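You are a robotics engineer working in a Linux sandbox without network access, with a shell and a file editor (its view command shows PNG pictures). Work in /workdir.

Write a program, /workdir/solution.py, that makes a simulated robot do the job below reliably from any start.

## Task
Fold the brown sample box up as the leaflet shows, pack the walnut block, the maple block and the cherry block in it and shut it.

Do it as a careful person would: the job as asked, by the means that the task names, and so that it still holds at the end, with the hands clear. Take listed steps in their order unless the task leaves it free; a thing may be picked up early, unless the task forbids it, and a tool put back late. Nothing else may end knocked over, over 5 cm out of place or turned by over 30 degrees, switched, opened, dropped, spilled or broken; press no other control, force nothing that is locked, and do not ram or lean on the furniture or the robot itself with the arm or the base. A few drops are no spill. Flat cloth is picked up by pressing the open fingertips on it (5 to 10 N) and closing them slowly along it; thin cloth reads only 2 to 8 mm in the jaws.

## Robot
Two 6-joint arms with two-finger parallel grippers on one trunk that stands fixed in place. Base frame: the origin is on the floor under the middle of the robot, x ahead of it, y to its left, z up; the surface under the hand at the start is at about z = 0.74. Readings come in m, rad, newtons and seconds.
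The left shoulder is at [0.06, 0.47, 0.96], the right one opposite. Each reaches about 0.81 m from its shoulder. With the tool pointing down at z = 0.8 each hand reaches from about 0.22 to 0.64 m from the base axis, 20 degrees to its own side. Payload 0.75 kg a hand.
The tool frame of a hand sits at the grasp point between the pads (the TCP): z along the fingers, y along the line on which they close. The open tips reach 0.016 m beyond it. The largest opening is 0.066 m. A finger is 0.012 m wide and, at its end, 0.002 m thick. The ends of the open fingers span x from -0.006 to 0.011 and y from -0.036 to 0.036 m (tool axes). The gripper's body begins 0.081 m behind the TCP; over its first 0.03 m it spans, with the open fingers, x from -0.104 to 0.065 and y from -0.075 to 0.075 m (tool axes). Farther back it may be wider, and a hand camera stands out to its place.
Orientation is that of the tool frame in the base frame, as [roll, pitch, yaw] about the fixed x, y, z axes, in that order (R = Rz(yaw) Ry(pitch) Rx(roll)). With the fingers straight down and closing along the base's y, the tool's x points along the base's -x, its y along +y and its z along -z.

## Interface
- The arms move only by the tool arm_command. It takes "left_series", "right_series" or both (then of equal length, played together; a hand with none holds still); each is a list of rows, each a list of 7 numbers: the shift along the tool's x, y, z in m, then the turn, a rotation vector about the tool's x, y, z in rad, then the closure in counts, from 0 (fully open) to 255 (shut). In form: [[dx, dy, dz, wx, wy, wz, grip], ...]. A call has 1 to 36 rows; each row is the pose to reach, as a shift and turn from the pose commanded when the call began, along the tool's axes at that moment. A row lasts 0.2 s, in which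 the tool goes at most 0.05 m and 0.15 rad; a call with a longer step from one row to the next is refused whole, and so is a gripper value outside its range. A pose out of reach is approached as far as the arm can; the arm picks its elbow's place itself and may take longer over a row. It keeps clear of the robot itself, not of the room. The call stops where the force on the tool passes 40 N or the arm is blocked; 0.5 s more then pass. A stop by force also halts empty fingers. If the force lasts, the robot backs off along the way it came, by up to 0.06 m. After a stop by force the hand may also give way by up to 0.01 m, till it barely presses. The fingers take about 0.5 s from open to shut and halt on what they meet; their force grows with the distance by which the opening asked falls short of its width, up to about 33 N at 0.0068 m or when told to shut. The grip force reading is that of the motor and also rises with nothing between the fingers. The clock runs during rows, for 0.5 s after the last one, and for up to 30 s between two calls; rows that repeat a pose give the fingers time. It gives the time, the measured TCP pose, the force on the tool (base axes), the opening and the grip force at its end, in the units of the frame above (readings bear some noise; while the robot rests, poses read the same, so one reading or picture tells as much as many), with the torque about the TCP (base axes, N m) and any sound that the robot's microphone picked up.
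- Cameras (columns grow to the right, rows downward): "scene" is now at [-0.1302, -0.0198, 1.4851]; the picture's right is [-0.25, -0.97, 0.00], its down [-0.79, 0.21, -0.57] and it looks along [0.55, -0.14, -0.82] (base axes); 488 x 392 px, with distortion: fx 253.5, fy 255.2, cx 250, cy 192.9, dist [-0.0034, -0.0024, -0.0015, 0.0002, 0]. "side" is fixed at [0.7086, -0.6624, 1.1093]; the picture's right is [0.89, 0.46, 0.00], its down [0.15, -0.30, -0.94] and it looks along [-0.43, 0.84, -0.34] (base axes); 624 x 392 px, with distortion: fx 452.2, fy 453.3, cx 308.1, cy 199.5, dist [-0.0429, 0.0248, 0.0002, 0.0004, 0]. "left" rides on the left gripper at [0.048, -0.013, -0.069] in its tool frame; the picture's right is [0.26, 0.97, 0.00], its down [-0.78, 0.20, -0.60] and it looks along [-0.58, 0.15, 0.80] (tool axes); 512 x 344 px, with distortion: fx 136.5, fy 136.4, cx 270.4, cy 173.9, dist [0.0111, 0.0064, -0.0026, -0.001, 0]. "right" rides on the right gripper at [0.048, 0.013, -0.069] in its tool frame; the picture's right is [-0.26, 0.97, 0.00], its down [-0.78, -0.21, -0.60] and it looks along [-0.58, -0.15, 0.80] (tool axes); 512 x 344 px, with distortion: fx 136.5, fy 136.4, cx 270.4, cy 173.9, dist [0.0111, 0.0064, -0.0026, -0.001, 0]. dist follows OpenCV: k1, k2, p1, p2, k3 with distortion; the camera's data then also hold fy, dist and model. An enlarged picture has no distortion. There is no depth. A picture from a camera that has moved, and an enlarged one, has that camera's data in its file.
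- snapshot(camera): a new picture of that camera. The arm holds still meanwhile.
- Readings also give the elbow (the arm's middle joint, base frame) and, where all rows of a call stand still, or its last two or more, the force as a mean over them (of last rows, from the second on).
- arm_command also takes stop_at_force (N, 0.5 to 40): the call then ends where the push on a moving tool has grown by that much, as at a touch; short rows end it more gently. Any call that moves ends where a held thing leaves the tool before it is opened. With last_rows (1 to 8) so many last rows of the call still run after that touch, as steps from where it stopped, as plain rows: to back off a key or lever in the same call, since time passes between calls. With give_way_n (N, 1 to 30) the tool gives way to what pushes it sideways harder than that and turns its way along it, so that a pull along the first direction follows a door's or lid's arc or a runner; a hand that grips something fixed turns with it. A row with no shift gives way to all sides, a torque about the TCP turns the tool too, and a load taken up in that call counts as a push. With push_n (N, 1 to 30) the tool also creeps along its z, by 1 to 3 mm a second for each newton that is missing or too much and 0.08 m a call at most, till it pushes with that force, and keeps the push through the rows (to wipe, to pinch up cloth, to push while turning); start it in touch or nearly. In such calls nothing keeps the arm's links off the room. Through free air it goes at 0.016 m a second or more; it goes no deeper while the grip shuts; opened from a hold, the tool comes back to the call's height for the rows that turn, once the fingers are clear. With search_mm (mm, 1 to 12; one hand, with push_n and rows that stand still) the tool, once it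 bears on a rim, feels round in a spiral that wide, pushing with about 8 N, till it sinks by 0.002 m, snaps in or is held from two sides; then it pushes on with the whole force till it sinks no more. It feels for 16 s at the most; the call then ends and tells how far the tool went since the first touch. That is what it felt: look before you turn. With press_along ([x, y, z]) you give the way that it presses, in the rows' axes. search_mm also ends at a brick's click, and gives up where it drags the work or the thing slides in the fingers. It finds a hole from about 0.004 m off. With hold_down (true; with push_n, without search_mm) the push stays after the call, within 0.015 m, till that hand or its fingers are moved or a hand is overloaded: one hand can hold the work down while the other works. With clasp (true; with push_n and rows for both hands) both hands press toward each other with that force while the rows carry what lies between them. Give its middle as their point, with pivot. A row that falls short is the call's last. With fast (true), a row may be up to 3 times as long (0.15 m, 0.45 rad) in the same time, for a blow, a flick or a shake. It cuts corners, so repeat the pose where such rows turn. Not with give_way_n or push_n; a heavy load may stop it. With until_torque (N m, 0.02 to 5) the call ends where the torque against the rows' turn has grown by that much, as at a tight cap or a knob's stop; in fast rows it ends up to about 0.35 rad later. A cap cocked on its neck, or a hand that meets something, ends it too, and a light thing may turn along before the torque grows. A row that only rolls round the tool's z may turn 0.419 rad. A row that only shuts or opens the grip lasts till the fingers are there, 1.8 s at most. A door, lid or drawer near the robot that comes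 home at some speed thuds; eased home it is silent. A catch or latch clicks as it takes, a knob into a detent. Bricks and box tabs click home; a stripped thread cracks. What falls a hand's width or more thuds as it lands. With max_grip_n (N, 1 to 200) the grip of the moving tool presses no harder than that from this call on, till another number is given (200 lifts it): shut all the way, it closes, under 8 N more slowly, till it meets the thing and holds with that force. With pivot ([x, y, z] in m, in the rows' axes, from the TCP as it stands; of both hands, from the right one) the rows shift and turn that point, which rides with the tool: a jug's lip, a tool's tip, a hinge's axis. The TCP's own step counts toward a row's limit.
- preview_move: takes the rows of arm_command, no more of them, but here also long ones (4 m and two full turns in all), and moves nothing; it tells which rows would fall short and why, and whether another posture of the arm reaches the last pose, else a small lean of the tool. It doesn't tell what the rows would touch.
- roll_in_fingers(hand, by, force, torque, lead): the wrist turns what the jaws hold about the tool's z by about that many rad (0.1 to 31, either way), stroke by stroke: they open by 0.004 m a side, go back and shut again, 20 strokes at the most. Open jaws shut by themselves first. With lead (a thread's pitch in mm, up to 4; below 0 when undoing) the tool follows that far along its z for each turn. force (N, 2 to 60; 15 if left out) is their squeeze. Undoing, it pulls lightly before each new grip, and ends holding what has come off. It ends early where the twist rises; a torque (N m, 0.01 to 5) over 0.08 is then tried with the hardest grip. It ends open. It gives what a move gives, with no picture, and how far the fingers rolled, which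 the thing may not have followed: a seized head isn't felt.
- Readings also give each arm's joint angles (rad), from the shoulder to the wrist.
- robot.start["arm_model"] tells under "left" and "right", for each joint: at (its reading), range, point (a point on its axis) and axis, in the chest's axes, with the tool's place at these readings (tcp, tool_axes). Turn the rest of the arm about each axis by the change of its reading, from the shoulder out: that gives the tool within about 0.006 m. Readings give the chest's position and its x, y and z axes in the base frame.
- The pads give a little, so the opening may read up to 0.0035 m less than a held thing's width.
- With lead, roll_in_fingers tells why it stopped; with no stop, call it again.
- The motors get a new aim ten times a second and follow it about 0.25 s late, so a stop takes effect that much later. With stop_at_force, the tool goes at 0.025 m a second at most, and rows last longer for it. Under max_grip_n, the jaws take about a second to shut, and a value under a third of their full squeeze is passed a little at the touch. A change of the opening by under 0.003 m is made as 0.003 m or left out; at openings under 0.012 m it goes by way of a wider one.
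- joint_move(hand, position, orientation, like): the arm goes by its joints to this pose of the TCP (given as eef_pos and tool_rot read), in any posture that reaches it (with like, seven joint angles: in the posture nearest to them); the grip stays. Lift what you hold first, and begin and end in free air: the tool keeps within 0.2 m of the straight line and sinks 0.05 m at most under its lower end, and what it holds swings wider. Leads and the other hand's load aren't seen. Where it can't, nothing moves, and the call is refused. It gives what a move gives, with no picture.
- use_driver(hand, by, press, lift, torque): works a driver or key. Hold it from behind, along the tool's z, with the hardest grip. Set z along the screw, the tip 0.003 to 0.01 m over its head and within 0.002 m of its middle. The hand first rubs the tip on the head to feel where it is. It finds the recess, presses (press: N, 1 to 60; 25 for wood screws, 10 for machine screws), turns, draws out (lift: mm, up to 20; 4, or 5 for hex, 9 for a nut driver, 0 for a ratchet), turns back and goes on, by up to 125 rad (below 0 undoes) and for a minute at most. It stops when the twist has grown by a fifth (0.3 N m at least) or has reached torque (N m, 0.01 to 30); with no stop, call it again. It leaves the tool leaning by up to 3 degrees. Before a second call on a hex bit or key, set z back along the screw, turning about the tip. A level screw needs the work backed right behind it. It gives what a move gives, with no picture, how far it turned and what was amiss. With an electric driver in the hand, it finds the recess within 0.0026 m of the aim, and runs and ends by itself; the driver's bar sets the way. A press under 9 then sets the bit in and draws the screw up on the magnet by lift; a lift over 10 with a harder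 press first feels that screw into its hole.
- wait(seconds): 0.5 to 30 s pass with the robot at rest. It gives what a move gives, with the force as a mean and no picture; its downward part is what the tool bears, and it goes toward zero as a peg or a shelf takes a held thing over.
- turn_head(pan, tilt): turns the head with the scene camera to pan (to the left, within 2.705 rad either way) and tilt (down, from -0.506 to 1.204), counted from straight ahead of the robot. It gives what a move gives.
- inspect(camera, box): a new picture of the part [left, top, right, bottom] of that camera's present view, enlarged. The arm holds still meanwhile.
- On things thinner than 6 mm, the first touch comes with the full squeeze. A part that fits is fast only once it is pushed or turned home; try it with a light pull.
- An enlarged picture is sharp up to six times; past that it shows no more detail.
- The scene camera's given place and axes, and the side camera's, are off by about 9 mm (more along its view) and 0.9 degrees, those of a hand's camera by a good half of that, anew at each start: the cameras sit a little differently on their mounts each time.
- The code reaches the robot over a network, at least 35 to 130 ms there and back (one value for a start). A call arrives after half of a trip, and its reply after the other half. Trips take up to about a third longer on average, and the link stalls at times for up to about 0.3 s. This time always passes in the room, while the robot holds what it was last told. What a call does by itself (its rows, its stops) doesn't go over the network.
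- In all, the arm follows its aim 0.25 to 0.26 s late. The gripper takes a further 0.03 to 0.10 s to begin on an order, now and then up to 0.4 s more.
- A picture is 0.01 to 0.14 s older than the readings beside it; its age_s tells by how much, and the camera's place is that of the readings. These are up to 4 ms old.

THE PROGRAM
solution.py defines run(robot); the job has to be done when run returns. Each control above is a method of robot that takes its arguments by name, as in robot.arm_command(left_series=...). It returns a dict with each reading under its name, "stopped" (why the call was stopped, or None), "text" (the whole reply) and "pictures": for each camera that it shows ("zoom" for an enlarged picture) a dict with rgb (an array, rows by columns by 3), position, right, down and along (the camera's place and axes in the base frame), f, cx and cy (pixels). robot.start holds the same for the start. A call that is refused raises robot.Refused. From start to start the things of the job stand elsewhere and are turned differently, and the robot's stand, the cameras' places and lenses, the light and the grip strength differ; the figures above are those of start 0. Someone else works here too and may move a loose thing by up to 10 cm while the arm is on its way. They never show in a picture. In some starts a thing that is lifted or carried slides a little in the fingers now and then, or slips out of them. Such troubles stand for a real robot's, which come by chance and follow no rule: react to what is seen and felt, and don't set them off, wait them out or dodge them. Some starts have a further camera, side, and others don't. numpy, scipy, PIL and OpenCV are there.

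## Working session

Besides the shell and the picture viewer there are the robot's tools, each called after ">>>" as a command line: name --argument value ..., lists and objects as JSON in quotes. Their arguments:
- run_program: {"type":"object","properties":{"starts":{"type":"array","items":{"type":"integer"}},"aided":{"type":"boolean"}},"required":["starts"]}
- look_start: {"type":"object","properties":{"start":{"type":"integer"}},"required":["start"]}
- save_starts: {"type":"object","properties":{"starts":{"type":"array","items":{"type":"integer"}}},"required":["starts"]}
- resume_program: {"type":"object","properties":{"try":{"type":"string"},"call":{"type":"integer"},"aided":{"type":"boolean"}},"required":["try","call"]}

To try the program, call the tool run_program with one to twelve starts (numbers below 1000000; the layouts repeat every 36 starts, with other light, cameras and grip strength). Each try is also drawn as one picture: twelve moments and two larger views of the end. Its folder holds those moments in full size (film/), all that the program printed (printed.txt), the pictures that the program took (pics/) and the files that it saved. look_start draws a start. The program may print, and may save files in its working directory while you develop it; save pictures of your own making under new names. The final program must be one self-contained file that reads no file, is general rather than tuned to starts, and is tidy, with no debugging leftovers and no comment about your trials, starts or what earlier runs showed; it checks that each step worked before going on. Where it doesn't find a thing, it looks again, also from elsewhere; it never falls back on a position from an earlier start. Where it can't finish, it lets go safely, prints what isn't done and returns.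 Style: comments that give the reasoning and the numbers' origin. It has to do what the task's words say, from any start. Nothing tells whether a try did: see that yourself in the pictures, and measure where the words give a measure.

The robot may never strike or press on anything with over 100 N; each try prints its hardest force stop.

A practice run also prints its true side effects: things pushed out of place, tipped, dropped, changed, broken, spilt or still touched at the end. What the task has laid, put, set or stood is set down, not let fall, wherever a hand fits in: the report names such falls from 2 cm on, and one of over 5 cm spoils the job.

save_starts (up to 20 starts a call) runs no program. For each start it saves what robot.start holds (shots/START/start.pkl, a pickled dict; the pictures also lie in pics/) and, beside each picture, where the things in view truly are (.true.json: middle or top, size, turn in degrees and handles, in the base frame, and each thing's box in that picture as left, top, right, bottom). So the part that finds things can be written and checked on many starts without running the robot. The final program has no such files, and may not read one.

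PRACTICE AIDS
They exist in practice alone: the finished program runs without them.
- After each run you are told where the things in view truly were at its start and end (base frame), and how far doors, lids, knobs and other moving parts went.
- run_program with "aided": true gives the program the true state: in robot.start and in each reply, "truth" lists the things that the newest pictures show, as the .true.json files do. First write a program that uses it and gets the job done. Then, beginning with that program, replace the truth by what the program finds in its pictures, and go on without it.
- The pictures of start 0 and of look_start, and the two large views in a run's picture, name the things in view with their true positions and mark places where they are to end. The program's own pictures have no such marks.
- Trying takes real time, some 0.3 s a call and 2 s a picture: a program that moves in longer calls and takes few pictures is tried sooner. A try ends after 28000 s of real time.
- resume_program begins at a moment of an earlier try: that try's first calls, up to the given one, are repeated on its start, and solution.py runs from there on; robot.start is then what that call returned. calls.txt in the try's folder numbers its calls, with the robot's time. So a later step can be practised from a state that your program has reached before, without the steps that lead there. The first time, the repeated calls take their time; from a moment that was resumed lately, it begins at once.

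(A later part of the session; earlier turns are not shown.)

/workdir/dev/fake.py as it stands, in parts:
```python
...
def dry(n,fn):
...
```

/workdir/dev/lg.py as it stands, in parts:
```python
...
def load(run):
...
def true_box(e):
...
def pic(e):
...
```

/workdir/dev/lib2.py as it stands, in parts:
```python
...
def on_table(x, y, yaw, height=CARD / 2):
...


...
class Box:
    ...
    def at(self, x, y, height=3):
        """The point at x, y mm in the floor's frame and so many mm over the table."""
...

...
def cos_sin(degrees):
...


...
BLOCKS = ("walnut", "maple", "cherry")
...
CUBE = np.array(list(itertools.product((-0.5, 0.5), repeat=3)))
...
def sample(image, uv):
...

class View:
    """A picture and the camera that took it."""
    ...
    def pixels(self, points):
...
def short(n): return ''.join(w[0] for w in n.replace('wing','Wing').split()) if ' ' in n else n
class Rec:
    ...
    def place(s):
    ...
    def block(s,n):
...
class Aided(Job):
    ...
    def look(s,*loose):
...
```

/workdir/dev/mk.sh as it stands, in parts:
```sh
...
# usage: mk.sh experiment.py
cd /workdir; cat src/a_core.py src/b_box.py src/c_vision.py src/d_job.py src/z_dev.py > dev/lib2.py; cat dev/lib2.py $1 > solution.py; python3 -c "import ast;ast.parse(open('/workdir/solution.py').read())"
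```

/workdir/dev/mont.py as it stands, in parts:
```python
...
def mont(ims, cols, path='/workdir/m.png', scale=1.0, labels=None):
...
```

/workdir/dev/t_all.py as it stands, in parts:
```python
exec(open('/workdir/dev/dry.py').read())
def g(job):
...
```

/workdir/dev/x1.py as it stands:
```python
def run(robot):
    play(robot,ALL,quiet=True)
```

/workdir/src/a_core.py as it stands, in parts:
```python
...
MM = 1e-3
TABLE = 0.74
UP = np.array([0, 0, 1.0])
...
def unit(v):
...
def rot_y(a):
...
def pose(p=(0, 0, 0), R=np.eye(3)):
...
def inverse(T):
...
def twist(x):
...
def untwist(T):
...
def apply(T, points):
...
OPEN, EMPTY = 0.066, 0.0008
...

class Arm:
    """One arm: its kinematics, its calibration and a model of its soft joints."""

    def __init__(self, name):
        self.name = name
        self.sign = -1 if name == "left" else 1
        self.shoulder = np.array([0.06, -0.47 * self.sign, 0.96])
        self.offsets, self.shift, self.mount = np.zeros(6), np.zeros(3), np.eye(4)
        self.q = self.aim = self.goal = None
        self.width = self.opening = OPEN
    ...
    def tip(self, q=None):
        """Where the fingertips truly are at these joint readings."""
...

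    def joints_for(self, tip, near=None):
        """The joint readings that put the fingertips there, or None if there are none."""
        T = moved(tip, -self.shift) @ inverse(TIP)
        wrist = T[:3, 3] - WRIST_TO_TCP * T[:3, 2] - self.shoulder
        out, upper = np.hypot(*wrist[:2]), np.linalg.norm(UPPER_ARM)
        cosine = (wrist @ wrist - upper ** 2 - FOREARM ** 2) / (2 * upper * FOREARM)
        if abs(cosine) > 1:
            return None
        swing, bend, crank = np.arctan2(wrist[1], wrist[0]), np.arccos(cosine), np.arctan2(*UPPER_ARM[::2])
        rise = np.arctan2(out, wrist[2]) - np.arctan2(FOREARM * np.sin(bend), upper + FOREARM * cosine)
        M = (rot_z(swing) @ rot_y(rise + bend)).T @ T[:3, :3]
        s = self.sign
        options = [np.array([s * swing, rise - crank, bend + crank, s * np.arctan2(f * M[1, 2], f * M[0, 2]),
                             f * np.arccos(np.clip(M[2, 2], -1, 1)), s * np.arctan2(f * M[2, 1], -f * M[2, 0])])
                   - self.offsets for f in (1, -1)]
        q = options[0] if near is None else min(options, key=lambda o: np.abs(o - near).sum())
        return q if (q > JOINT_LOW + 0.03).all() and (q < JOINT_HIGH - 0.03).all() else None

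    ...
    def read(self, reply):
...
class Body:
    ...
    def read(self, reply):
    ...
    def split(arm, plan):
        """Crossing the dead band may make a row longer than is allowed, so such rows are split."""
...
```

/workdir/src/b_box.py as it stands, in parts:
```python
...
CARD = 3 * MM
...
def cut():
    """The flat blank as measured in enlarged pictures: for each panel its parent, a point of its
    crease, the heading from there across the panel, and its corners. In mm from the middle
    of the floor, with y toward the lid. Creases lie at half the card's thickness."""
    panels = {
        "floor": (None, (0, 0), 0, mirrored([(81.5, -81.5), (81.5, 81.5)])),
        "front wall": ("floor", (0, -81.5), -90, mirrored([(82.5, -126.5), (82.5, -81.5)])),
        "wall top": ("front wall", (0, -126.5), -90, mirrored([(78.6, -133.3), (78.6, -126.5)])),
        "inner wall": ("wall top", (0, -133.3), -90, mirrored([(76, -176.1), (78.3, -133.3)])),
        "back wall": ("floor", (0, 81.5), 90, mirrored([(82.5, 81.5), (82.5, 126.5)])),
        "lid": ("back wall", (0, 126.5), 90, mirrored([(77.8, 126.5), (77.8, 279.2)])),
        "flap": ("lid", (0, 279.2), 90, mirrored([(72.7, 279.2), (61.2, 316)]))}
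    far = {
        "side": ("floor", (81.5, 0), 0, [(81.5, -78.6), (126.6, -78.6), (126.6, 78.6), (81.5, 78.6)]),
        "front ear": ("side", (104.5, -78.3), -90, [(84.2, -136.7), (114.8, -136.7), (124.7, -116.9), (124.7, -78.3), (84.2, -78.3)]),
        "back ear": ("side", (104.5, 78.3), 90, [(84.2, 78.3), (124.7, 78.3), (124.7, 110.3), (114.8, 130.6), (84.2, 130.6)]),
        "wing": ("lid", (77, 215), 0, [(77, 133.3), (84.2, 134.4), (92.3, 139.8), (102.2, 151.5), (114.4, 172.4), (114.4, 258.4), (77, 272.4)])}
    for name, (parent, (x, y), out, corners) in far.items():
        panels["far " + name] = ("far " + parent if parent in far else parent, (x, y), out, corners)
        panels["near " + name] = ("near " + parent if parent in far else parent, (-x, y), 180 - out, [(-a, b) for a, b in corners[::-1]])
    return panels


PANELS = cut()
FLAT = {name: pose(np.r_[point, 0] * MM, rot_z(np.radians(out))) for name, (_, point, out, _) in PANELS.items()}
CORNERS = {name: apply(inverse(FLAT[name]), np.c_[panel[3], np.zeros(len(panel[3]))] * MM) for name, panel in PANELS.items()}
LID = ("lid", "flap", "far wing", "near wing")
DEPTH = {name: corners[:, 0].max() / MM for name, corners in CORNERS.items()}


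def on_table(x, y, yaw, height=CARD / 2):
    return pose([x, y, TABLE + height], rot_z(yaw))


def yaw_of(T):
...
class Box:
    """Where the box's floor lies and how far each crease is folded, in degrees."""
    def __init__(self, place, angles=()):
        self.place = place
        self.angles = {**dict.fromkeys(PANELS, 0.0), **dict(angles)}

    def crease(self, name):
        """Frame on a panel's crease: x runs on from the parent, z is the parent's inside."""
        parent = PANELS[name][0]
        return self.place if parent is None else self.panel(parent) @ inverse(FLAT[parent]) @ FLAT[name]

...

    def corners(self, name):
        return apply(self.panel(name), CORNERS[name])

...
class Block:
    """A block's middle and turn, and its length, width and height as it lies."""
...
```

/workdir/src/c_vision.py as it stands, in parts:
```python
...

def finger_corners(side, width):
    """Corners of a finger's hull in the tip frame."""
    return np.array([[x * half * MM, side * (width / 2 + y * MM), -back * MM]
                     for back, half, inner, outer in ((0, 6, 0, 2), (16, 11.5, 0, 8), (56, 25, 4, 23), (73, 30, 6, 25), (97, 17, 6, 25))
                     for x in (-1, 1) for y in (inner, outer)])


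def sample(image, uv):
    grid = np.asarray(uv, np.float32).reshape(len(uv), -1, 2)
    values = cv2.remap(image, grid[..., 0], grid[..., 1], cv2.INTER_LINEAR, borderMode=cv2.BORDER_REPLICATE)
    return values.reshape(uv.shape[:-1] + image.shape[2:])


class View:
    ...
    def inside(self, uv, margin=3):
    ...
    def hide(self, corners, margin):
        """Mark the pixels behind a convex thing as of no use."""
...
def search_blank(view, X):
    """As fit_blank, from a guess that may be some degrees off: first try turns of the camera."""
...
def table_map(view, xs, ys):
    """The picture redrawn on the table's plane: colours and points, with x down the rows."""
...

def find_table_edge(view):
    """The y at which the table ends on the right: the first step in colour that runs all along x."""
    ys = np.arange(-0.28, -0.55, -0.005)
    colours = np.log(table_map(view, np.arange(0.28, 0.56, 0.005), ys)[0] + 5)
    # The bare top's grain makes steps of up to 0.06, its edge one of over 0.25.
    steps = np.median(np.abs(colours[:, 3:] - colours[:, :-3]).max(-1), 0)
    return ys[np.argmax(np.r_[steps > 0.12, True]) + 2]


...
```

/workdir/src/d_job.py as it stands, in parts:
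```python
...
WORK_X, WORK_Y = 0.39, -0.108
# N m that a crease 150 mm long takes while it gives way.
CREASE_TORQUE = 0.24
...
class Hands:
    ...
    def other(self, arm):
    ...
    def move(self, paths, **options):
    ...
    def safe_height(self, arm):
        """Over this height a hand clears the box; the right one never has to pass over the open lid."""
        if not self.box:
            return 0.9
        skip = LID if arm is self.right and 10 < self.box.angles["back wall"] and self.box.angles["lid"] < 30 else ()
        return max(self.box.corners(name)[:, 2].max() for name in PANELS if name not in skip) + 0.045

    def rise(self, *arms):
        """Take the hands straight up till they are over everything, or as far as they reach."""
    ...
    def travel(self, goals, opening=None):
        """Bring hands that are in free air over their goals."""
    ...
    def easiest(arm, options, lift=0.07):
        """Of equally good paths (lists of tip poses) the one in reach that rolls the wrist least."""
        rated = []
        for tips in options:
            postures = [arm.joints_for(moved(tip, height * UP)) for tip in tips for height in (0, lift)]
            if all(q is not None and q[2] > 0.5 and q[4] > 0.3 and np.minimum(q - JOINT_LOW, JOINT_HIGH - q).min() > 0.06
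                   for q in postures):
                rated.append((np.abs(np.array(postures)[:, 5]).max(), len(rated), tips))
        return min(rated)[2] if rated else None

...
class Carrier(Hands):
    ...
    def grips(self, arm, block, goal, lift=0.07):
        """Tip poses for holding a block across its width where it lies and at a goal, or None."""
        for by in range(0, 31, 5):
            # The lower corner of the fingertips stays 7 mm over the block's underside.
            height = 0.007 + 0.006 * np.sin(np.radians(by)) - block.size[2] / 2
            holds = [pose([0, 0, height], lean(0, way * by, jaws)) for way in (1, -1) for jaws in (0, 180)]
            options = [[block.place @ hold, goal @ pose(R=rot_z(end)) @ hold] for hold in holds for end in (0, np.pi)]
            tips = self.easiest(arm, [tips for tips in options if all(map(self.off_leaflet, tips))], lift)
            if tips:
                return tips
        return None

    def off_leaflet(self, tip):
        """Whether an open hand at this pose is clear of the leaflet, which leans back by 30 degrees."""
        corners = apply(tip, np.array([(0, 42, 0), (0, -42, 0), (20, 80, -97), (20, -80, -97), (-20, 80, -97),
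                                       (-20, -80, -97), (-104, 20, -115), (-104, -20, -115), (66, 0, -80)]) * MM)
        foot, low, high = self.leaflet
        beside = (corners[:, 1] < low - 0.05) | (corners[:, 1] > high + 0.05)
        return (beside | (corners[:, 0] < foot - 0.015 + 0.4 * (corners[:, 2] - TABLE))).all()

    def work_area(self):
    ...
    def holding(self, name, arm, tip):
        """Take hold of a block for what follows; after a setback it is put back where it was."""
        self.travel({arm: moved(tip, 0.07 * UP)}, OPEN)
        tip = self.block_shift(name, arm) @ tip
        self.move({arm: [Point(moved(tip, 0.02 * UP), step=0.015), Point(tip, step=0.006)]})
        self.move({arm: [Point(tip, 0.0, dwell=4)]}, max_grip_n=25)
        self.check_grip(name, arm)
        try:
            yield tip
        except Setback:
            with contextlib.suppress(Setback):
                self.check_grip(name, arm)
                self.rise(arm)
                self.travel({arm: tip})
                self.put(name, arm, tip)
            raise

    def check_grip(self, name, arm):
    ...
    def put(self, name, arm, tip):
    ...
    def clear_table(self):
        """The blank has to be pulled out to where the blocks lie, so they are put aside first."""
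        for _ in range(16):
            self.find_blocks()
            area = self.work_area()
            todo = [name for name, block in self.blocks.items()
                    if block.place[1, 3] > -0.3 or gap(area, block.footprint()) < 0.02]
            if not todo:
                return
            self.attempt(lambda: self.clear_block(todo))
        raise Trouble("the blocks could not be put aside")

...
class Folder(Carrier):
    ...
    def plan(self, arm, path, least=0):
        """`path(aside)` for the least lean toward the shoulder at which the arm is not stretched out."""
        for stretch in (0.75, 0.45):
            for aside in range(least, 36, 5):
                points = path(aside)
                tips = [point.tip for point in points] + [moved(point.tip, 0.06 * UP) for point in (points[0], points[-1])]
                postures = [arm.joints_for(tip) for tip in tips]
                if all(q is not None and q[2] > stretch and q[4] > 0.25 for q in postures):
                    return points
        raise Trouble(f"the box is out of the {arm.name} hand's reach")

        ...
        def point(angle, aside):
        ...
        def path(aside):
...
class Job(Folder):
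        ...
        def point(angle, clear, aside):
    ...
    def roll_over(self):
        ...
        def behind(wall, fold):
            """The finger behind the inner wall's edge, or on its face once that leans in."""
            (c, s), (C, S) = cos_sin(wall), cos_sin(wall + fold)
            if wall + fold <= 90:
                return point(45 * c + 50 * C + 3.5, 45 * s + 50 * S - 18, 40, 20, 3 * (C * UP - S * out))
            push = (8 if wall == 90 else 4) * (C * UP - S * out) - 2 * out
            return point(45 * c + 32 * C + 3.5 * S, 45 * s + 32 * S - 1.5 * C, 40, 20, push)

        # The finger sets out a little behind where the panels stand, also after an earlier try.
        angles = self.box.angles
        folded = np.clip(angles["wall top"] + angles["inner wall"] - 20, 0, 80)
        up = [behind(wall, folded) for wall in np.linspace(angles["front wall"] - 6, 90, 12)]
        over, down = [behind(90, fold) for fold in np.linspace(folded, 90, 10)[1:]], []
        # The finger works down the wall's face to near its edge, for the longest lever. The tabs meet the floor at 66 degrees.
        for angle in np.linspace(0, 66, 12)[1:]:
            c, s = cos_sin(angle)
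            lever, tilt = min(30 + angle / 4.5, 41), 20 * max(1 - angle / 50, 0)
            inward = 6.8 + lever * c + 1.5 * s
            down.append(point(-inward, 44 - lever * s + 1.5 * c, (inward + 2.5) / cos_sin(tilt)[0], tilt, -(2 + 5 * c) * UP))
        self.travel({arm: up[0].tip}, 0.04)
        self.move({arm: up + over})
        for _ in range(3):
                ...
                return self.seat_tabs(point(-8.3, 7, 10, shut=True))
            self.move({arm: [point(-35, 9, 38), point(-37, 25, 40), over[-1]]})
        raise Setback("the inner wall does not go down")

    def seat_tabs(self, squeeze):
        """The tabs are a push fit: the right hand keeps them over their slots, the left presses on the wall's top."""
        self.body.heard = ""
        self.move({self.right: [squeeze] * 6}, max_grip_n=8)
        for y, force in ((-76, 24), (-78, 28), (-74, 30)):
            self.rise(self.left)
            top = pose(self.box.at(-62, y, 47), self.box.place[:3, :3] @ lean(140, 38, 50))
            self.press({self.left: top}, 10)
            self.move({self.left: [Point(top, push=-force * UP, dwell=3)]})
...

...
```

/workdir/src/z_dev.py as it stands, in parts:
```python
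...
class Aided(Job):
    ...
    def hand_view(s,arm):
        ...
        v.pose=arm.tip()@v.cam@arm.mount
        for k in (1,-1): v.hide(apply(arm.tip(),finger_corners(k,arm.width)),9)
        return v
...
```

```bash
cd /workdir && python3 - <<'E'
p='src/d_job.py'; s=open(p).read()
s=s.replace("if all(q is not None and q[2] > 0.5 and q[4] > 0.3 and","if all(q is not None and q[2] > BENT and q[4] > 0.3 and")
s=s.replace("for stretch in (0.75, 0.45):","for stretch in (BENT, 0.5):")
s=s.replace("# N m that a crease","# With a straighter elbow than this (rad), the joints' friction reads as 30 N and sets off force stops.\nBENT = 0.73\n# N m that a crease")
s=s.replace("""                self.travel({arm: tip})
                self.put(name, arm, tip)""","""                self.travel({arm: tip})
                self.check_grip(name, arm)
                self.put(name, arm, tip)""")
s=s.replace("if block.place[1, 3] > -0.3 or gap","if block.place[1, 3] > -0.27 or gap")
old=s[s.index("            push = (8 if wall == 90"):s.index("        for angle in np.linspace(0, 66, 12)[1:]:")]
new='''            # Close to the narrow wall top, the finger bends its outer crease before its inner one.
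            lever = 32 - 11 * min(fold / 25, 1) * (wall == 90)
            push = (CREASE_TORQUE / MM / lever if wall == 90 else 4) * (C * UP - S * out) - 2 * out
            return point(45 * c + lever * C + 3.5 * S, 45 * s + lever * S - 1.5 * C, 40, 20, push)

        # The finger sets out a little behind where the panels stand, also after an earlier try.
        angles = self.box.angles
        folded = np.clip(angles["wall top"] + angles["inner wall"] - 20, 0, 80)
        up = [behind(wall, folded) for wall in np.linspace(angles["front wall"] - 6, 90, 12)]
        over, down = [behind(90, fold) for fold in np.linspace(folded, 110, 12)[1:]], []
        # The finger works down the wall's face to near its edge, for the longest lever. The tabs meet the floor at 66 degrees.
'''
s=s.replace(old,new)
s=s.replace('''        for angle in np.linspace(0, 66, 12)[1:]:
            c, s = cos_sin(angle)
            lever, tilt = min(30 + angle / 4.5, 41), 20 * max(1 - angle / 50, 0)''','''        for angle in np.linspace(14, 66, 11):
            c, s = cos_sin(angle)
            lever, tilt = min(12 + angle / 1.5, 41), 20 * max(1 - angle / 50, 0)''')
s=s.replace("point(-37, 25, 40), over[-1]]","point(-37, 25, 40), point(-34, 46, 40, 20)]")
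s=s.replace('''            self.rise(self.left)
            top = pose(''','''            self.rise(self.left)
            self.look()
            top = pose(''')
s=s.replace('''        self.body.heard = ""
        self.move({self.right: [squeeze] * 6}, max_grip_n=8)''','''        self.body.heard = ""
        self.box.angles.update(dict.fromkeys(("front wall", "wall top", "inner wall"), 90))
        self.move({self.right: [squeeze] * 6}, max_grip_n=8)''')
open(p,'w').write(s)
E
python3 - <<'E'
import sys
sys.path.insert(0,'/workdir/dev')
from lg import *
log,marks,arms=load('044_start7')
es=[e for e in log if e['why'] and e['why'][0]=='look' and e['r'].get('pictures') and e['why'][1] and e['why'][2]=='until']
print([(e['n'],short(e['why'][1][0])) for e in es])
sel=[es[i] for i in (0,1,3,5,7,9,10,12,15,17,19,20)]
mont([pic(e)['rgb'] for e in sel],4,labels=[e['n'] for e in sel],scale=1.0)
print(pic(sel[0])['rgb'].shape,{k:v for k,v in pic(sel[0]).items() if k!='rgb'})
E
```

```text
[(132, 'fs'), (147, 'fs'), (159, 'ns'), (183, 'ns'), (207, 'nfe'), (222, 'ffe'), (237, 'nbe'), (252, 'fbe'), (264, 'fw'), (278, 'fw'), (297, 'iw'), (318, 'nW'), (330, 'fW'), (345, 'nW'), (369, 'nW'), (384, 'fW'), (396, 'flap'), (410, 'flap'), (432, 'bw'), (443, 'bw'), (518, 'lid')]
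(392, 488, 3) {'position': array([-0.13 , -0.   ,  1.482]), 'right': array([-0., -1.,  0.]), 'down': array([-0.841,  0.   , -0.541]), 'along': array([ 0.541, -0.   , -0.841]), 'f': 765.3, 'cx': 209.1, 'cy': 231.5, 'age_s': 0.022}
```

View /workdir/m.png

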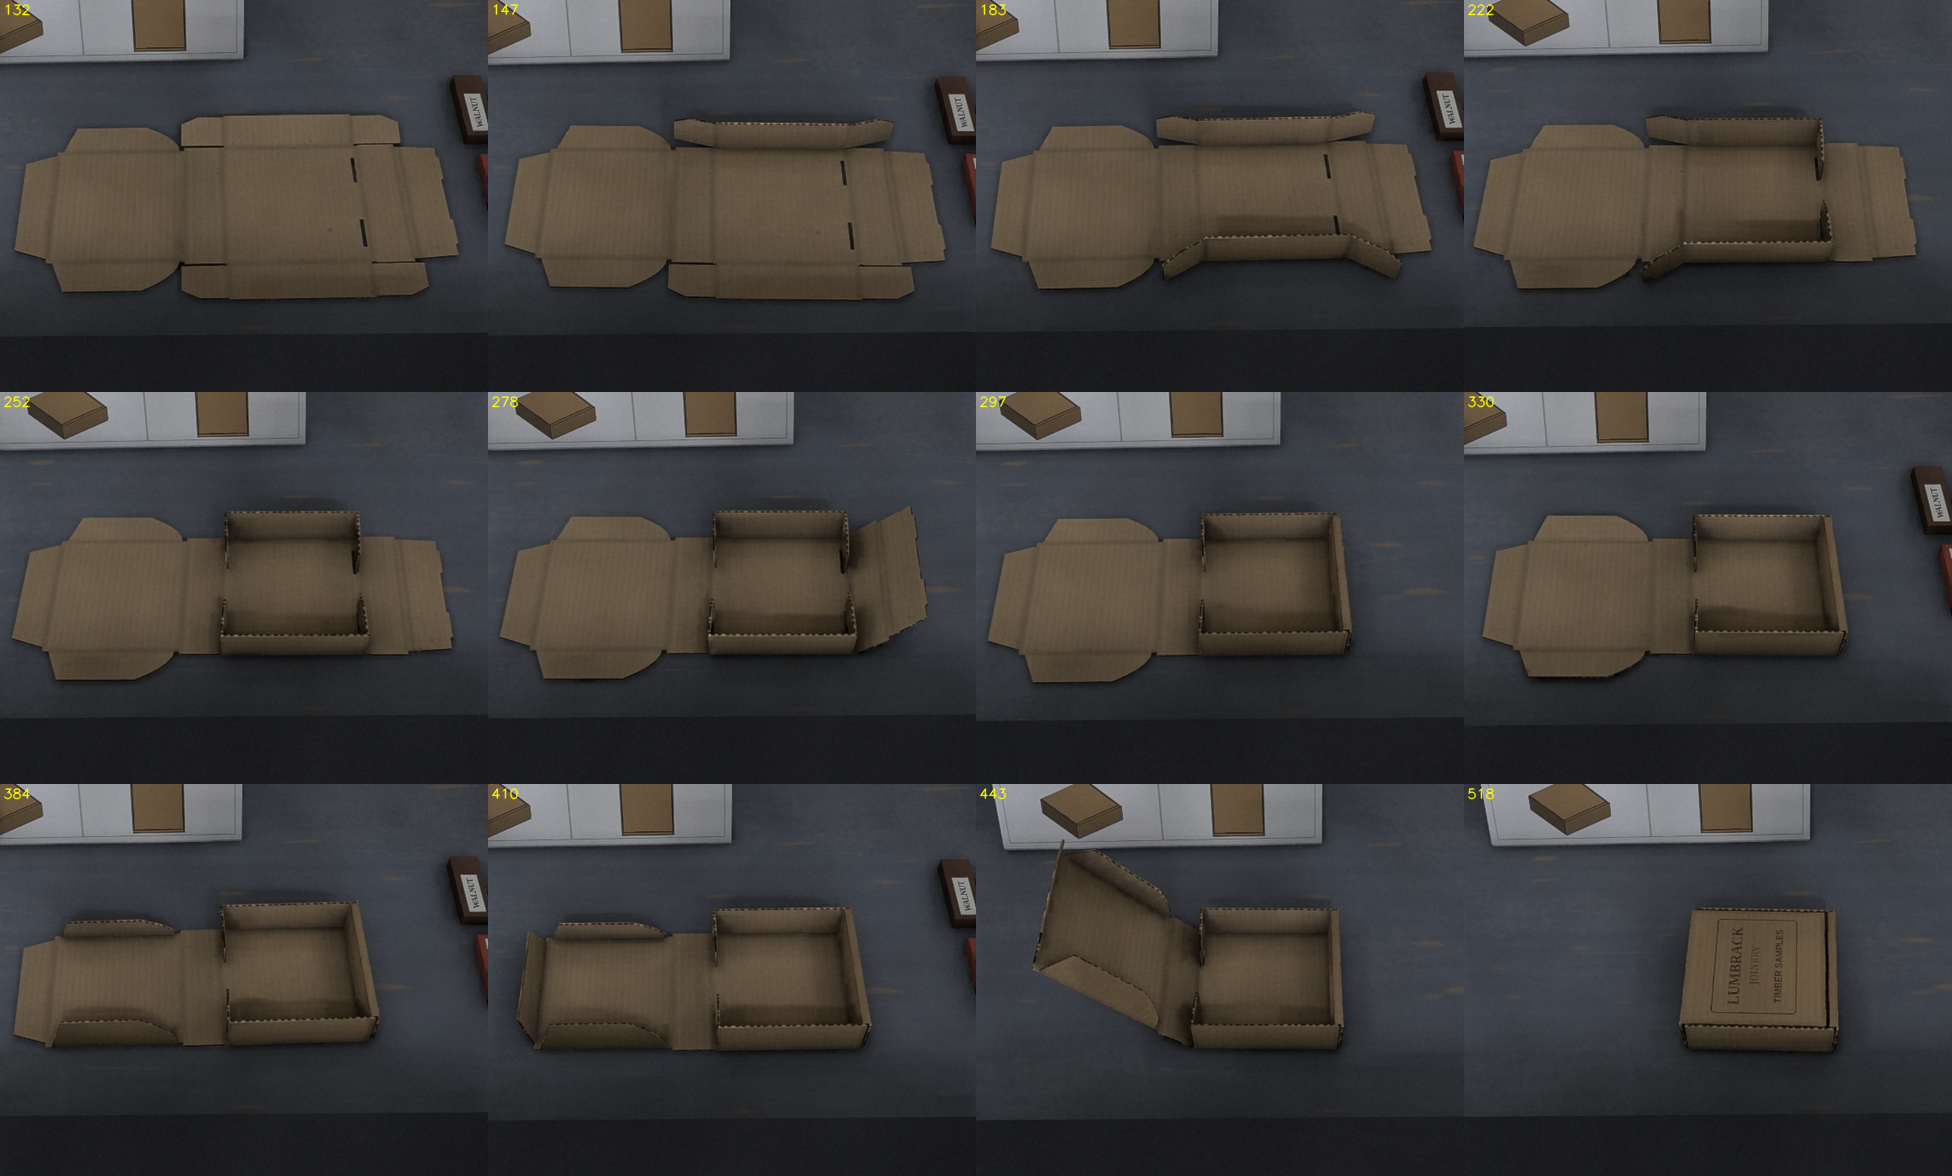

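```bash
cd /workdir && cat > /tmp/a.py <<'E'
import sys
sys.path.insert(0,'/workdir/dev')
from lg import *
log,marks,arms=load('044_start8'); a=arms[1]; print(marks['begin']['job']['leaflet'])
qs=[]
for e in log:
    if 120<=e['n']<=128 and e['call']=='arm_command' and 'right_series' in e['args']:
        a.read(e['r']); qs.append(a.q.copy()); print(e['n'],len(e['args']['right_series']),a.tip()[:3,3].round(3),a.tip()[:3,0].round(2))
for s in np.linspace(0,1,7): T=a.tip(qs[2]+s*(qs[3]-qs[2])); print(T[:3,3].round(3),T[:3,0].round(2))
import glob,os
def ch(c): c=np.array(c,float)+2; return np.array([np.log(c[0]/c[1]),np.log(c[1]/c[2]),np.log(c.mean())])
for run in sorted(glob.glob('/workdir/runs/04[34]*')):
    log,marks,arms=load(os.path.basename(run))
    e=[e for e in log if e['why']==('blocks',) and 'zoom' in e['r']['pictures']][0]; v=View(pic(e)); box=true_box(e); G=e['extra']['G']; t=e['extra']['truth']
    col=lambda P:np.median(sample(v.rgb,v.pixels(P)[None])[0],0)
    card=ch(col(np.array([box.at(x,y) for x in(0,30,60) for y in(-40,0,40,180,220)]))); tab=ch(np.median(v.rgb[150:260,60:430].reshape(-1,3),0))
    out='%s card %s tab %s'%(run[-7:],card.round(2),(tab-card).round(2))
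    for n in BLOCKS:
        b=t[n+' block']; T=G@on_table(*b['centre'][:2],np.radians(b['yaw']),0.018)
        m=np.zeros(v.rgb.shape[:2],np.uint8); cv2.fillConvexPoly(m,cv2.convexHull(v.pixels(apply(T,CUBE*[0.09,0.028,0])).astype(np.int32)),1); px=v.rgb[m>0]
        c=np.array([ch(p) for p in px]); k=c[:,0]+c[:,1]; out+=' %s %s'%(n[0],(np.median(c[k>np.percentile(k,70)],0)-card).round(2))
        if n=='walnut': lab=(np.median(c[c[:,2]>np.percentile(c[:,2],85)],0)-card).round(2)
    print(out,'lab',lab)
E
python3 /tmp/a.py | sed 's/  */ /g'
```

```text
(np.float64(0.6040000000000001), np.float64(-0.1759999999999997), np.float64(0.25000000000000067))
120 13 [0.5 0.046 0.819] [-0.58 -0.65 -0.5 ]
122 8 [0.502 0.049 0.75 ] [-0.58 -0.64 -0.5 ]
123 5 [0.502 0.049 0.749] [-0.58 -0.64 -0.5 ]
125 19 [ 0.661 -0.3 0.777] [-0.87 -0. -0.5 ]
127 7 [ 0.665 -0.301 0.754] [-0.86 -0. -0.51]
128 3 [ 0.664 -0.302 0.75 ] [-0.86 0. -0.51]
[0.502 0.049 0.749] [-0.58 -0.64 -0.5 ]
[ 0.545 -0.003 0.753] [-0.67 -0.55 -0.5 ]
[ 0.582 -0.059 0.758] [-0.74 -0.46 -0.49]
[ 0.612 -0.117 0.763] [-0.8 -0.35 -0.49]
[ 0.635 -0.177 0.768] [-0.84 -0.24 -0.49]
[ 0.651 -0.239 0.773] [-0.86 -0.12 -0.5 ]
[ 0.661 -0.3 0.777] [-0.87 -0. -0.5 ]
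_start0 card [0.18 0.31 4.81] tab [-0.19 -0.29 -0.26] w [-0.16 -0.26 0.36] m [-0.18 -0.3 -0.38] c [-0.18 -0.3 -0.33] lab [-0.16 -0.27 0.42]
_start1 card [0.06 0.22 4.69] tab [-0.19 -0.27 -0.25] w [ 0.1 -0.07 -0.63] m [-0.05 -0.06 0.28] c [ 0.47 -0.08 -0.4 ] lab [-0.12 -0.21 0.6 ]
_start4 card [0.12 0.28 4.79] tab [-0.19 -0.3 -0.14] w [ 0.1 -0.05 -0.62] m [-0.05 -0.07 0.35] c [ 0.49 -0.07 -0.29] lab [-0.12 -0.23 0.72]
_start6 card [0.16 0.28 4.64] tab [-0.21 -0.28 -0.21] w [ 0.1 -0.04 -0.67] m [-0.06 -0.05 0.27] c [ 0.47 -0.06 -0.43] lab [-0.14 -0.23 0.66]
_start7 card [0.15 0.22 4.45] tab [-0.21 -0.28 -0.25] w [ 0.12 -0.04 -0.72] m [-0.06 -0.06 0.36] c [ 0.47 -0.08 -0.47] lab [-0.14 -0.21 0.54]
_start9 card [0.15 0.23 4.84] tab [-0.2 -0.26 -0.18] w [ 0.03 -0.13 -0.6 ] m [-0.07 -0.08 0.34] c [ 0.27 -0.15 -0.36] lab [-0.14 -0.2 0.62]
start10 card [0.14 0.29 4.65] tab [-0.2 -0.29 -0.21] w [ 0.11 -0.04 -0.61] m [-0.06 -0.05 0.3 ] c [ 0.48 -0.06 -0.33] lab [-0.13 -0.23 0.7 ]
start11 card [0.17 0.3 4.75] tab [-0.2 -0.27 -0.29] w [ 0.13 0.02 -0.89] m [-0.06 -0.04 0.17] c [ 0.54 -0. -0.96] lab [-0.14 -0.23 0.63]
_start2 card [0.13 0.23 4.67] tab [-0.19 -0.3 -0.24] w [-0. -0.19 -0.58] m [-0.1 -0.14 -0.12] c [ 0.27 -0.18 -0.39] lab [-0.18 -0.32 -0.23]
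_start3 card [0.17 0.31 4.85] tab [-0.19 -0.27 -0.21] w [ 0.14 -0.04 -0.74] m [-0.05 -0.07 0.34] c [ 0.49 -0.06 -0.36] lab [-0.13 -0.24 0.59]
_start6 card [0.16 0.27 4.64] tab [-0.21 -0.27 -0.22] w [ 0.11 -0.03 -0.68] m [-0.05 -0.04 0.26] c [ 0.48 -0.05 -0.41] lab [-0.13 -0.22 0.66]
_start7 card [0.14 0.23 4.46] tab [-0.2 -0.29 -0.25] w [ 0.13 -0.06 -0.82] m [-0.06 -0.06 0.36] c [ 0.48 -0.08 -0.48] lab [-0.13 -0.22 0.54]
_start8 card [0.15 0.24 4.62] tab [-0.19 -0.3 -0.14] w [ 0.07 -0.11 -0.52] m [-0.06 -0.07 0.32] c [ 0.47 -0.08 -0.27] lab [-0.14 -0.22 0.72]
```

```bash
cd /workdir
python3 - <<'E'
p='src/d_job.py'; s=open(p).read()
s=s.replace('''            tips = self.easiest(arm, [tips for tips in options if all(map(self.off_leaflet, tips))], lift)
            if tips:
                return tips
        return None

    def off_leaflet(self, tip):
        """Whether an open hand at this pose is clear of the leaflet, which leans back by 30 degrees."""
        corners = apply(tip, np.array([(0, 42, 0), (0, -42, 0), (20, 80, -97), (20, -80, -97), (-20, 80, -97),
                                       (-20, -80, -97), (-104, 20, -115), (-104, -20, -115), (66, 0, -80)]) * MM)
        foot, low, high = self.leaflet
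        beside = (corners[:, 1] < low - 0.05) | (corners[:, 1] > high + 0.05)
        return (beside | (corners[:, 0] < foot - 0.015 + 0.4 * (corners[:, 2] - TABLE))).all()
''','''            tips = self.easiest(arm, [tips for tips in options if self.off_leaflet(arm, tips, block)], lift)
            if tips:
                return tips
        return None

    def off_leaflet(self, arm, tips, block):
        """Whether hand and block stay clear of the leaflet, which leans back by 30 degrees, on the way between two poses."""
        ends = [arm.joints_for(tip) for tip in tips]
        if any(q is None for q in ends):
            return False
        hand = np.vstack(hand_hulls(OPEN))
        load = np.vstack([hand, apply(inverse(tips[0]), block.corners())])
        corners = np.vstack([apply(tips[0], hand)] + [apply(arm.tip(q), load) for q in np.linspace(*ends, 9)[1:]])
        foot, low, high = self.leaflet
        beside = (corners[:, 1] < low - 0.04) | (corners[:, 1] > high + 0.04)
        return (beside | (corners[:, 0] < foot - 0.005 + 0.4 * (corners[:, 2] - TABLE))).all()
''')
open(p,'w').write(s)

p='src/c_vision.py'; s=open(p).read()
old=s[s.index("def finger_corners("):s.index("def sample(")]
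s=s.replace(old,'')
s=s.replace('''def find_table_edge(''','''def overhead(view, middle, half, step):
    """What a camera in the same place would see if it looked straight down: on the table, a pixel is `step` wide everywhere."""
    xs, ys = (m + np.arange(-h, h, step) for m, h in zip(middle, half))
    rgb, points = table_map(view, xs, ys)
    eye, uv = view.pose[:3, 3], view.pixels(points)
    top = View({"rgb": rgb, "f": (eye[2] - TABLE) / step, "cx": (eye[1] - ys[0]) / step, "cy": (eye[0] - xs[0]) / step,
                "position": eye, "right": [0, 1, 0], "down": [1, 0, 0], "along": [0, 0, -1]})
    top.free, top.step = np.float32(view.inside(uv) & (sample(view.free, uv) > 0.99)), step
    return top


def find_table_edge(''')
s+='''

def blur(image, sigma):
    return cv2.GaussianBlur(image, (0, 0), sigma)


def ramp(image, low, high):
    return np.clip((image - low) / (high - low), 0, 1).astype(np.float32)


def paint(view, shapes):
    """Paint convex shapes, given as (corners, channel values), over each other. Drawn twice as fine, for soft edges."""
    image = np.zeros((2 * view.height, 2 * view.width, 2), np.uint8)
    uv = np.int32(np.round(32 * view.pixels(np.vstack([corners for corners, _ in shapes])) + 8))
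    for part, (_, values) in zip(np.split(uv, np.cumsum([len(corners) for corners, _ in shapes])), shapes):
        cv2.fillConvexPoly(image, cv2.convexHull(part), values, shift=4)
    return cv2.resize(image, (view.width, view.height), interpolation=cv2.INTER_AREA).astype(np.float32) / 255


class Match:
    """Fits a model to a picture. `shapes(x)` paints it; `seen` and `weight` have the painting's two channels."""

    def __init__(self, view, shapes, seen, weight):
        self.view, self.shapes, self.seen, self.weight = view, shapes, blur(seen, 1.2), weight

    def miss(self, x):
        return (self.weight * (blur(paint(self.view, self.shapes(x)), 1.2) - self.seen)).ravel()

    def cost(self, x):
        miss = self.miss(x)
        return miss @ miss

    def scan(self, x, k, values):
        """Try these values for one of the parameters."""
        return min((np.r_[x[:k], value, x[k + 1:]] for value in np.r_[x[k], values]), key=self.cost)

    def refine(self, x, steps, spreads, rounds=3):
        """Gauss-Newton with slopes by differences; the spreads hold back what the picture does not show."""
        start = x
        for _ in range(rounds):
            J = np.array([self.miss(x + d / 2) - self.miss(x - d / 2) for d in np.diag(steps)])
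            rows = np.flatnonzero(np.abs(J).max(0) > 0.01)
            J, hold, first = J[:, rows], 10 * (steps / spreads) ** 2, x
            for _ in range(4):
                x = x - steps * np.linalg.solve(J @ J.T + np.diag(hold + 0.3), J @ self.miss(x)[rows] + hold * (x - start) / steps)
            if np.abs((x - first) / steps).max() < 0.7:
                break
        return x

    def search(self, x, turns, reach):
        """Try all places within reach, at these turns; x begins with the model's x, y and yaw."""
        small, best = functools.partial(cv2.resize, dsize=None, fx=1 / 3, fy=1 / 3, interpolation=cv2.INTER_AREA), []
        step = 3 * self.view.step
        border = int(reach / step)
        gain = np.pad(small((self.weight ** 2 * (2 * self.seen - 1))[..., 0]), border)
        for yaw in x[2] + turns:
            y = np.r_[x[:2], yaw, x[3:]]
            gains = cv2.matchTemplate(gain, small(paint(self.view, self.shapes(y))[..., 0]), cv2.TM_CCORR)
            y[:2] += step * (np.array(np.unravel_index(gains.argmax(), gains.shape)) - border)
            best.append((gains.max(), len(best), y))
        return max(best)[2]


def warmth(view):
    """Log of red over blue, less that of the table, which fills most of each picture. Card has 0.48, white 0.12."""
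    rgb = blur(view.rgb, 0.6) + 2
    ratio = np.log(rgb[..., 0] / rgb[..., 2])
    return ratio - np.percentile(ratio[view.free > 0], 25)


def match_box(view):
    """The box shows by its outline against the table and, card on card, by the dashes of its corrugated edges."""
    warm, bright = warmth(view), np.log(view.rgb.mean(-1) + 2)
    dashes = ramp(blur(np.abs(bright - blur(bright, 1.5)), 1.0), 0.03, 0.09)
    inner = cv2.erode(np.float32(blur(warm, 2) > 0.3), np.ones((5, 5)))
    eye = view.pose[:3, 3]

    def shapes(x):
        frames, result = Box.of(x).frames(), []
        # Seen from above, the higher panels cover the lower ones.
        for name in sorted(PANELS, key=lambda name: frames[name][2] @ MIDDLE[name]):
            slab = apply(frames[name], SLABS[name])
            result.append((slab.reshape(-1, 3), (255, 0)))
            toward = (eye - frames[name][:3, 3]) @ frames[name][:3, :2]
            result += [(slab[:, [k - 1, k]].reshape(-1, 3), (255, 255)) for k, out in CUT_EDGES[name] if out @ toward > 0]
        return result

    return Match(view, shapes, np.dstack([ramp(warm, 0.1, 0.42), dashes]), np.dstack([view.free, view.free * inner]))


def fit_box(match, box, loose):
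    """The box near where it was. The loose panels may stand at any angle; the others hardly move."""
    x, free = box.numbers(), [3 + CREASES.index(name) for name in loose]
    steps = np.r_[0.002, 0.002, 0.012, [1.0 if name in ("back wall", "lid") else 4.0 for name in CREASES]]
    spreads = np.r_[0.02, 0.02, 0.1, [30.0 if name in loose else 2.0 for name in CREASES]]
    if not loose:
        return match.refine(x, steps, spreads)
    fits = []
    for chain in (0, 1):
        y = x.copy()
        if chain:
            y[[k for k, name in zip(free, loose) if "ear" not in name or len(loose) == 1]] = 90
        for k in free[:0:-1] + free:
            y = match.scan(y, k, np.arange(-70 if "ear" in CREASES[k - 3] else 0, 125, 5.0))
        fits.append(match.refine(y, steps, spreads))
    return min(fits, key=match.cost)
'''
open(p,'w').write(s)

p='src/a_core.py'; s=open(p).read()
s=s.replace('''class Arm:
''','''def cuboid(*spans):
    """Corners of a box that is given by its three spans in mm."""
    return np.array(list(itertools.product(*spans))) * MM


def finger_hull(side, width):
    """Corners of a finger in the tip frame, from its profile in the hand camera's pictures."""
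    return np.array([[x * half * MM, side * (width / 2 + y * MM), -back * MM]
                     for back, half, inner, outer in ((0, 6, 0, 2), (16, 11.5, 0, 8), (56, 25, 4, 23), (73, 30, 6, 25), (97, 17, 6, 25))
                     for x in (-1, 1) for y in (inner, outer)])


def hand_hulls(width):
    """Convex parts of a hand in the tip frame: fingers, palm, the two cameras and the wrist."""
    return [finger_hull(1, width), finger_hull(-1, width), cuboid((-20, 20), (-80, 80), (-125, -97)),
            cuboid((0, 66), (-30, 30), (-125, -72)), cuboid((-106, 0), (-24, 24), (-170, -115)),
            cuboid((-40, 40), (-40, 40), (-215, -125))]


class Arm:
''')
s=s.replace('''    def joints_for(self, tip, near=None):''','''    def hulls(self):
        """Convex shapes that enclose the arm where it is."""
        shoulder, elbow, wrist = self.chain(self.q + self.offsets)[2]
        link = cuboid(*[(-45, 45)] * 3)
        return [apply(self.tip(), hull) for hull in hand_hulls(self.width)] + [
            np.vstack([link + elbow, link + end]) for end in (shoulder, wrist)]

    def joints_for(self, tip, near=None):''')
open(p,'w').write(s)

p='src/b_box.py'; s=open(p).read()
s=s.replace('''def on_table(''','''CREASES = list(PANELS)[1:]
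HINGES = {name: inverse(FLAT[PANELS[name][0]]) @ FLAT[name] for name in CREASES}
MIDDLE = {name: np.r_[corners.mean(0), 1] for name, corners in CORNERS.items()}
SLABS = {name: np.array([corners - CARD / 2 * UP, corners + CARD / 2 * UP]) for name, corners in CORNERS.items()}


def cut_edges(name):
    """A panel's edges that are no creases, each as the number of its second corner and its outward normal."""
    creases = [np.eye(4)] + [HINGES[child] for child in CREASES if PANELS[child][0] == name]
    corners = CORNERS[name]
    return [(k, np.cross(unit(corners[k] - corners[k - 1]), UP)[:2]) for k in range(len(corners))
            if all(np.abs(apply(inverse(crease), corners[[k - 1, k]])[:, 0]).max() > MM for crease in creases)]


CUT_EDGES = {name: cut_edges(name) for name in PANELS}


def on_table(''',1).replace('''corners in CORNERS.items()}


CREASES''','''corners in CORNERS.items()}
CREASES''')
old=s[s.index("    def crease(self, name):"):s.index("    def corners(self, name):")]
s=s.replace(old,'''    @classmethod
    def of(cls, numbers):
        return cls(on_table(*numbers[:3]), zip(CREASES, numbers[3:]))

    def numbers(self):
        return np.r_[self.place[:2, 3], yaw_of(self.place), [self.angles[name] for name in CREASES]]

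    def frames(self):
        """Each panel's frame: on its crease, with x across the panel and z toward the box's inside."""
        frames = {"floor": self.place}
        for name in CREASES:
            frames[name] = frames[PANELS[name][0]] @ HINGES[name] @ pose(R=rot_y(-np.radians(self.angles[name])))
        return frames

    def panel(self, name):
        return self.frames()[name]

    def crease(self, name):
        """The frame that a panel would have if it were not folded."""
        return self.panel(PANELS[name][0]) @ HINGES[name]

''')
s=s.replace("self.angles = {**dict.fromkeys(PANELS, 0.0), **dict(angles)}","self.angles = {**dict.fromkeys(CREASES, 0.0), **dict(angles)}")
open(p,'w').write(s)
for p in ('src/z_dev.py','dev/dry.py'):
    s=open(p).read().replace('finger_corners','finger_hull'); open(p,'w').write(s)
E
cat > dev/vis.py <<'E'
import sys,glob,time
sys.path.insert(0,'/workdir/dev')
from lg import *
DECK=cuboid((-300,175),(-700,700),(780,835))
def head_fix(log):
    e=[e for e in log if e['tag']=='begin' and e['call']=='inspect' and e['why']][0]
    B=true_box(e).place; v=View(pic(e)); v.hide(DECK,4)
    X,info,n,share=search_blank(v,inverse(v.pose)@B)
    root=np.linalg.cholesky(np.linalg.inv(0.4*np.linalg.inv(info+np.eye(6))+np.diag([0.0004**2]*3+[0.0004**2]*3))).T
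    sp=np.array([.007,.007,.012,.012,.012,.012])
    f=least_squares(lambda x:np.r_[x,root@untwist(X@inverse(B)@v.told@twist(x*sp))],np.zeros(6),method='lm')
    return twist(f.x*sp),n,share,f.x*sp
def view_of(e,fix,arms,blocks=True):
    v=View(pic(e)); v.pose=v.told@fix; v.hide(DECK,3)
    for a,q,w in zip(arms,e['extra']['q'],e['extra']['width']):
        a.q,a.width=q,w
        for h in a.hulls(): v.hide(h,5)
    for n in BLOCKS if blocks else (): v.hide(true_block(e,n).corners(),4)
    return v
def true_block(e,n):
    b=e['extra']['truth'][n+' block']; return Block(e['extra']['G']@on_table(*b['centre'][:2],np.radians(b['yaw']),b['centre'][2]-TABLE))
def loose_of(e):
    l=e['why'][1]
    if not l or e['why'][2]!='until': return ()
    n=l[0]
    if 'side' in n: return (n,n.replace('side','front ear'),n.replace('side','back ear'))
    return {'inner wall':('front wall','wall top','inner wall'),'back wall':('back wall','lid'),'lid':('back wall','lid','flap')}.get(n,(n,))
def show(m,x):
    v=m.view; P=paint(v,m.shapes(x)); im=np.clip(v.rgb*(200/np.percentile(v.rgb,95)),0,255)*(0.5+0.5*v.free[...,None])
    im=cv2.resize(im.astype(np.uint8),None,fx=2,fy=2,interpolation=cv2.INTER_CUBIC); P2=cv2.resize(P,None,fx=2,fy=2)
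    im[cv2.Canny(np.uint8(P2[...,0]>0.5)*255,50,100)>0]=(0,255,0); im[cv2.Canny(np.uint8(P2[...,1]>0.5)*255,50,100)>0]=(0,255,255)
    s=np.dstack([m.seen[...,0]*m.weight[...,0]*0.6,m.seen[...,1]*m.weight[...,1],P[...,1]*0.7])
    return im[::-1,::-1],cv2.resize(np.uint8(255*s),None,fx=2,fy=2)[::-1,::-1]
E
dev/mk.sh dev/x1.py; cat > /tmp/a.py <<'E'
import sys
sys.path.insert(0,'/workdir/dev')
from vis import *
log,marks,arms=load('044_start7'); fix,n,share,x=head_fix(log); print(n,share,x*1e3)
ims=[]
for e in log:
    if e['n'] in (183,252,384) and e['call']=='inspect':
        tb=true_box(e); v=overhead(view_of(e,fix,arms),tb.at(30,65),(0.2,0.28),0.0015); m=match_box(v)
        t=time.time(); m.cost(tb.numbers()); print('cost ms',(time.time()-t)*1e3)
        ims+=show(m,tb.numbers())
mont(ims,2,scale=1.0)
E
python3 /tmp/a.py
```

```text
207 1.0 [ 5.238 -7.441 19.942 -1.593  5.532  5.49 ]
cost ms 2.9036998748779297
cost ms 2.5899410247802734
cost ms 2.773284912109375
```

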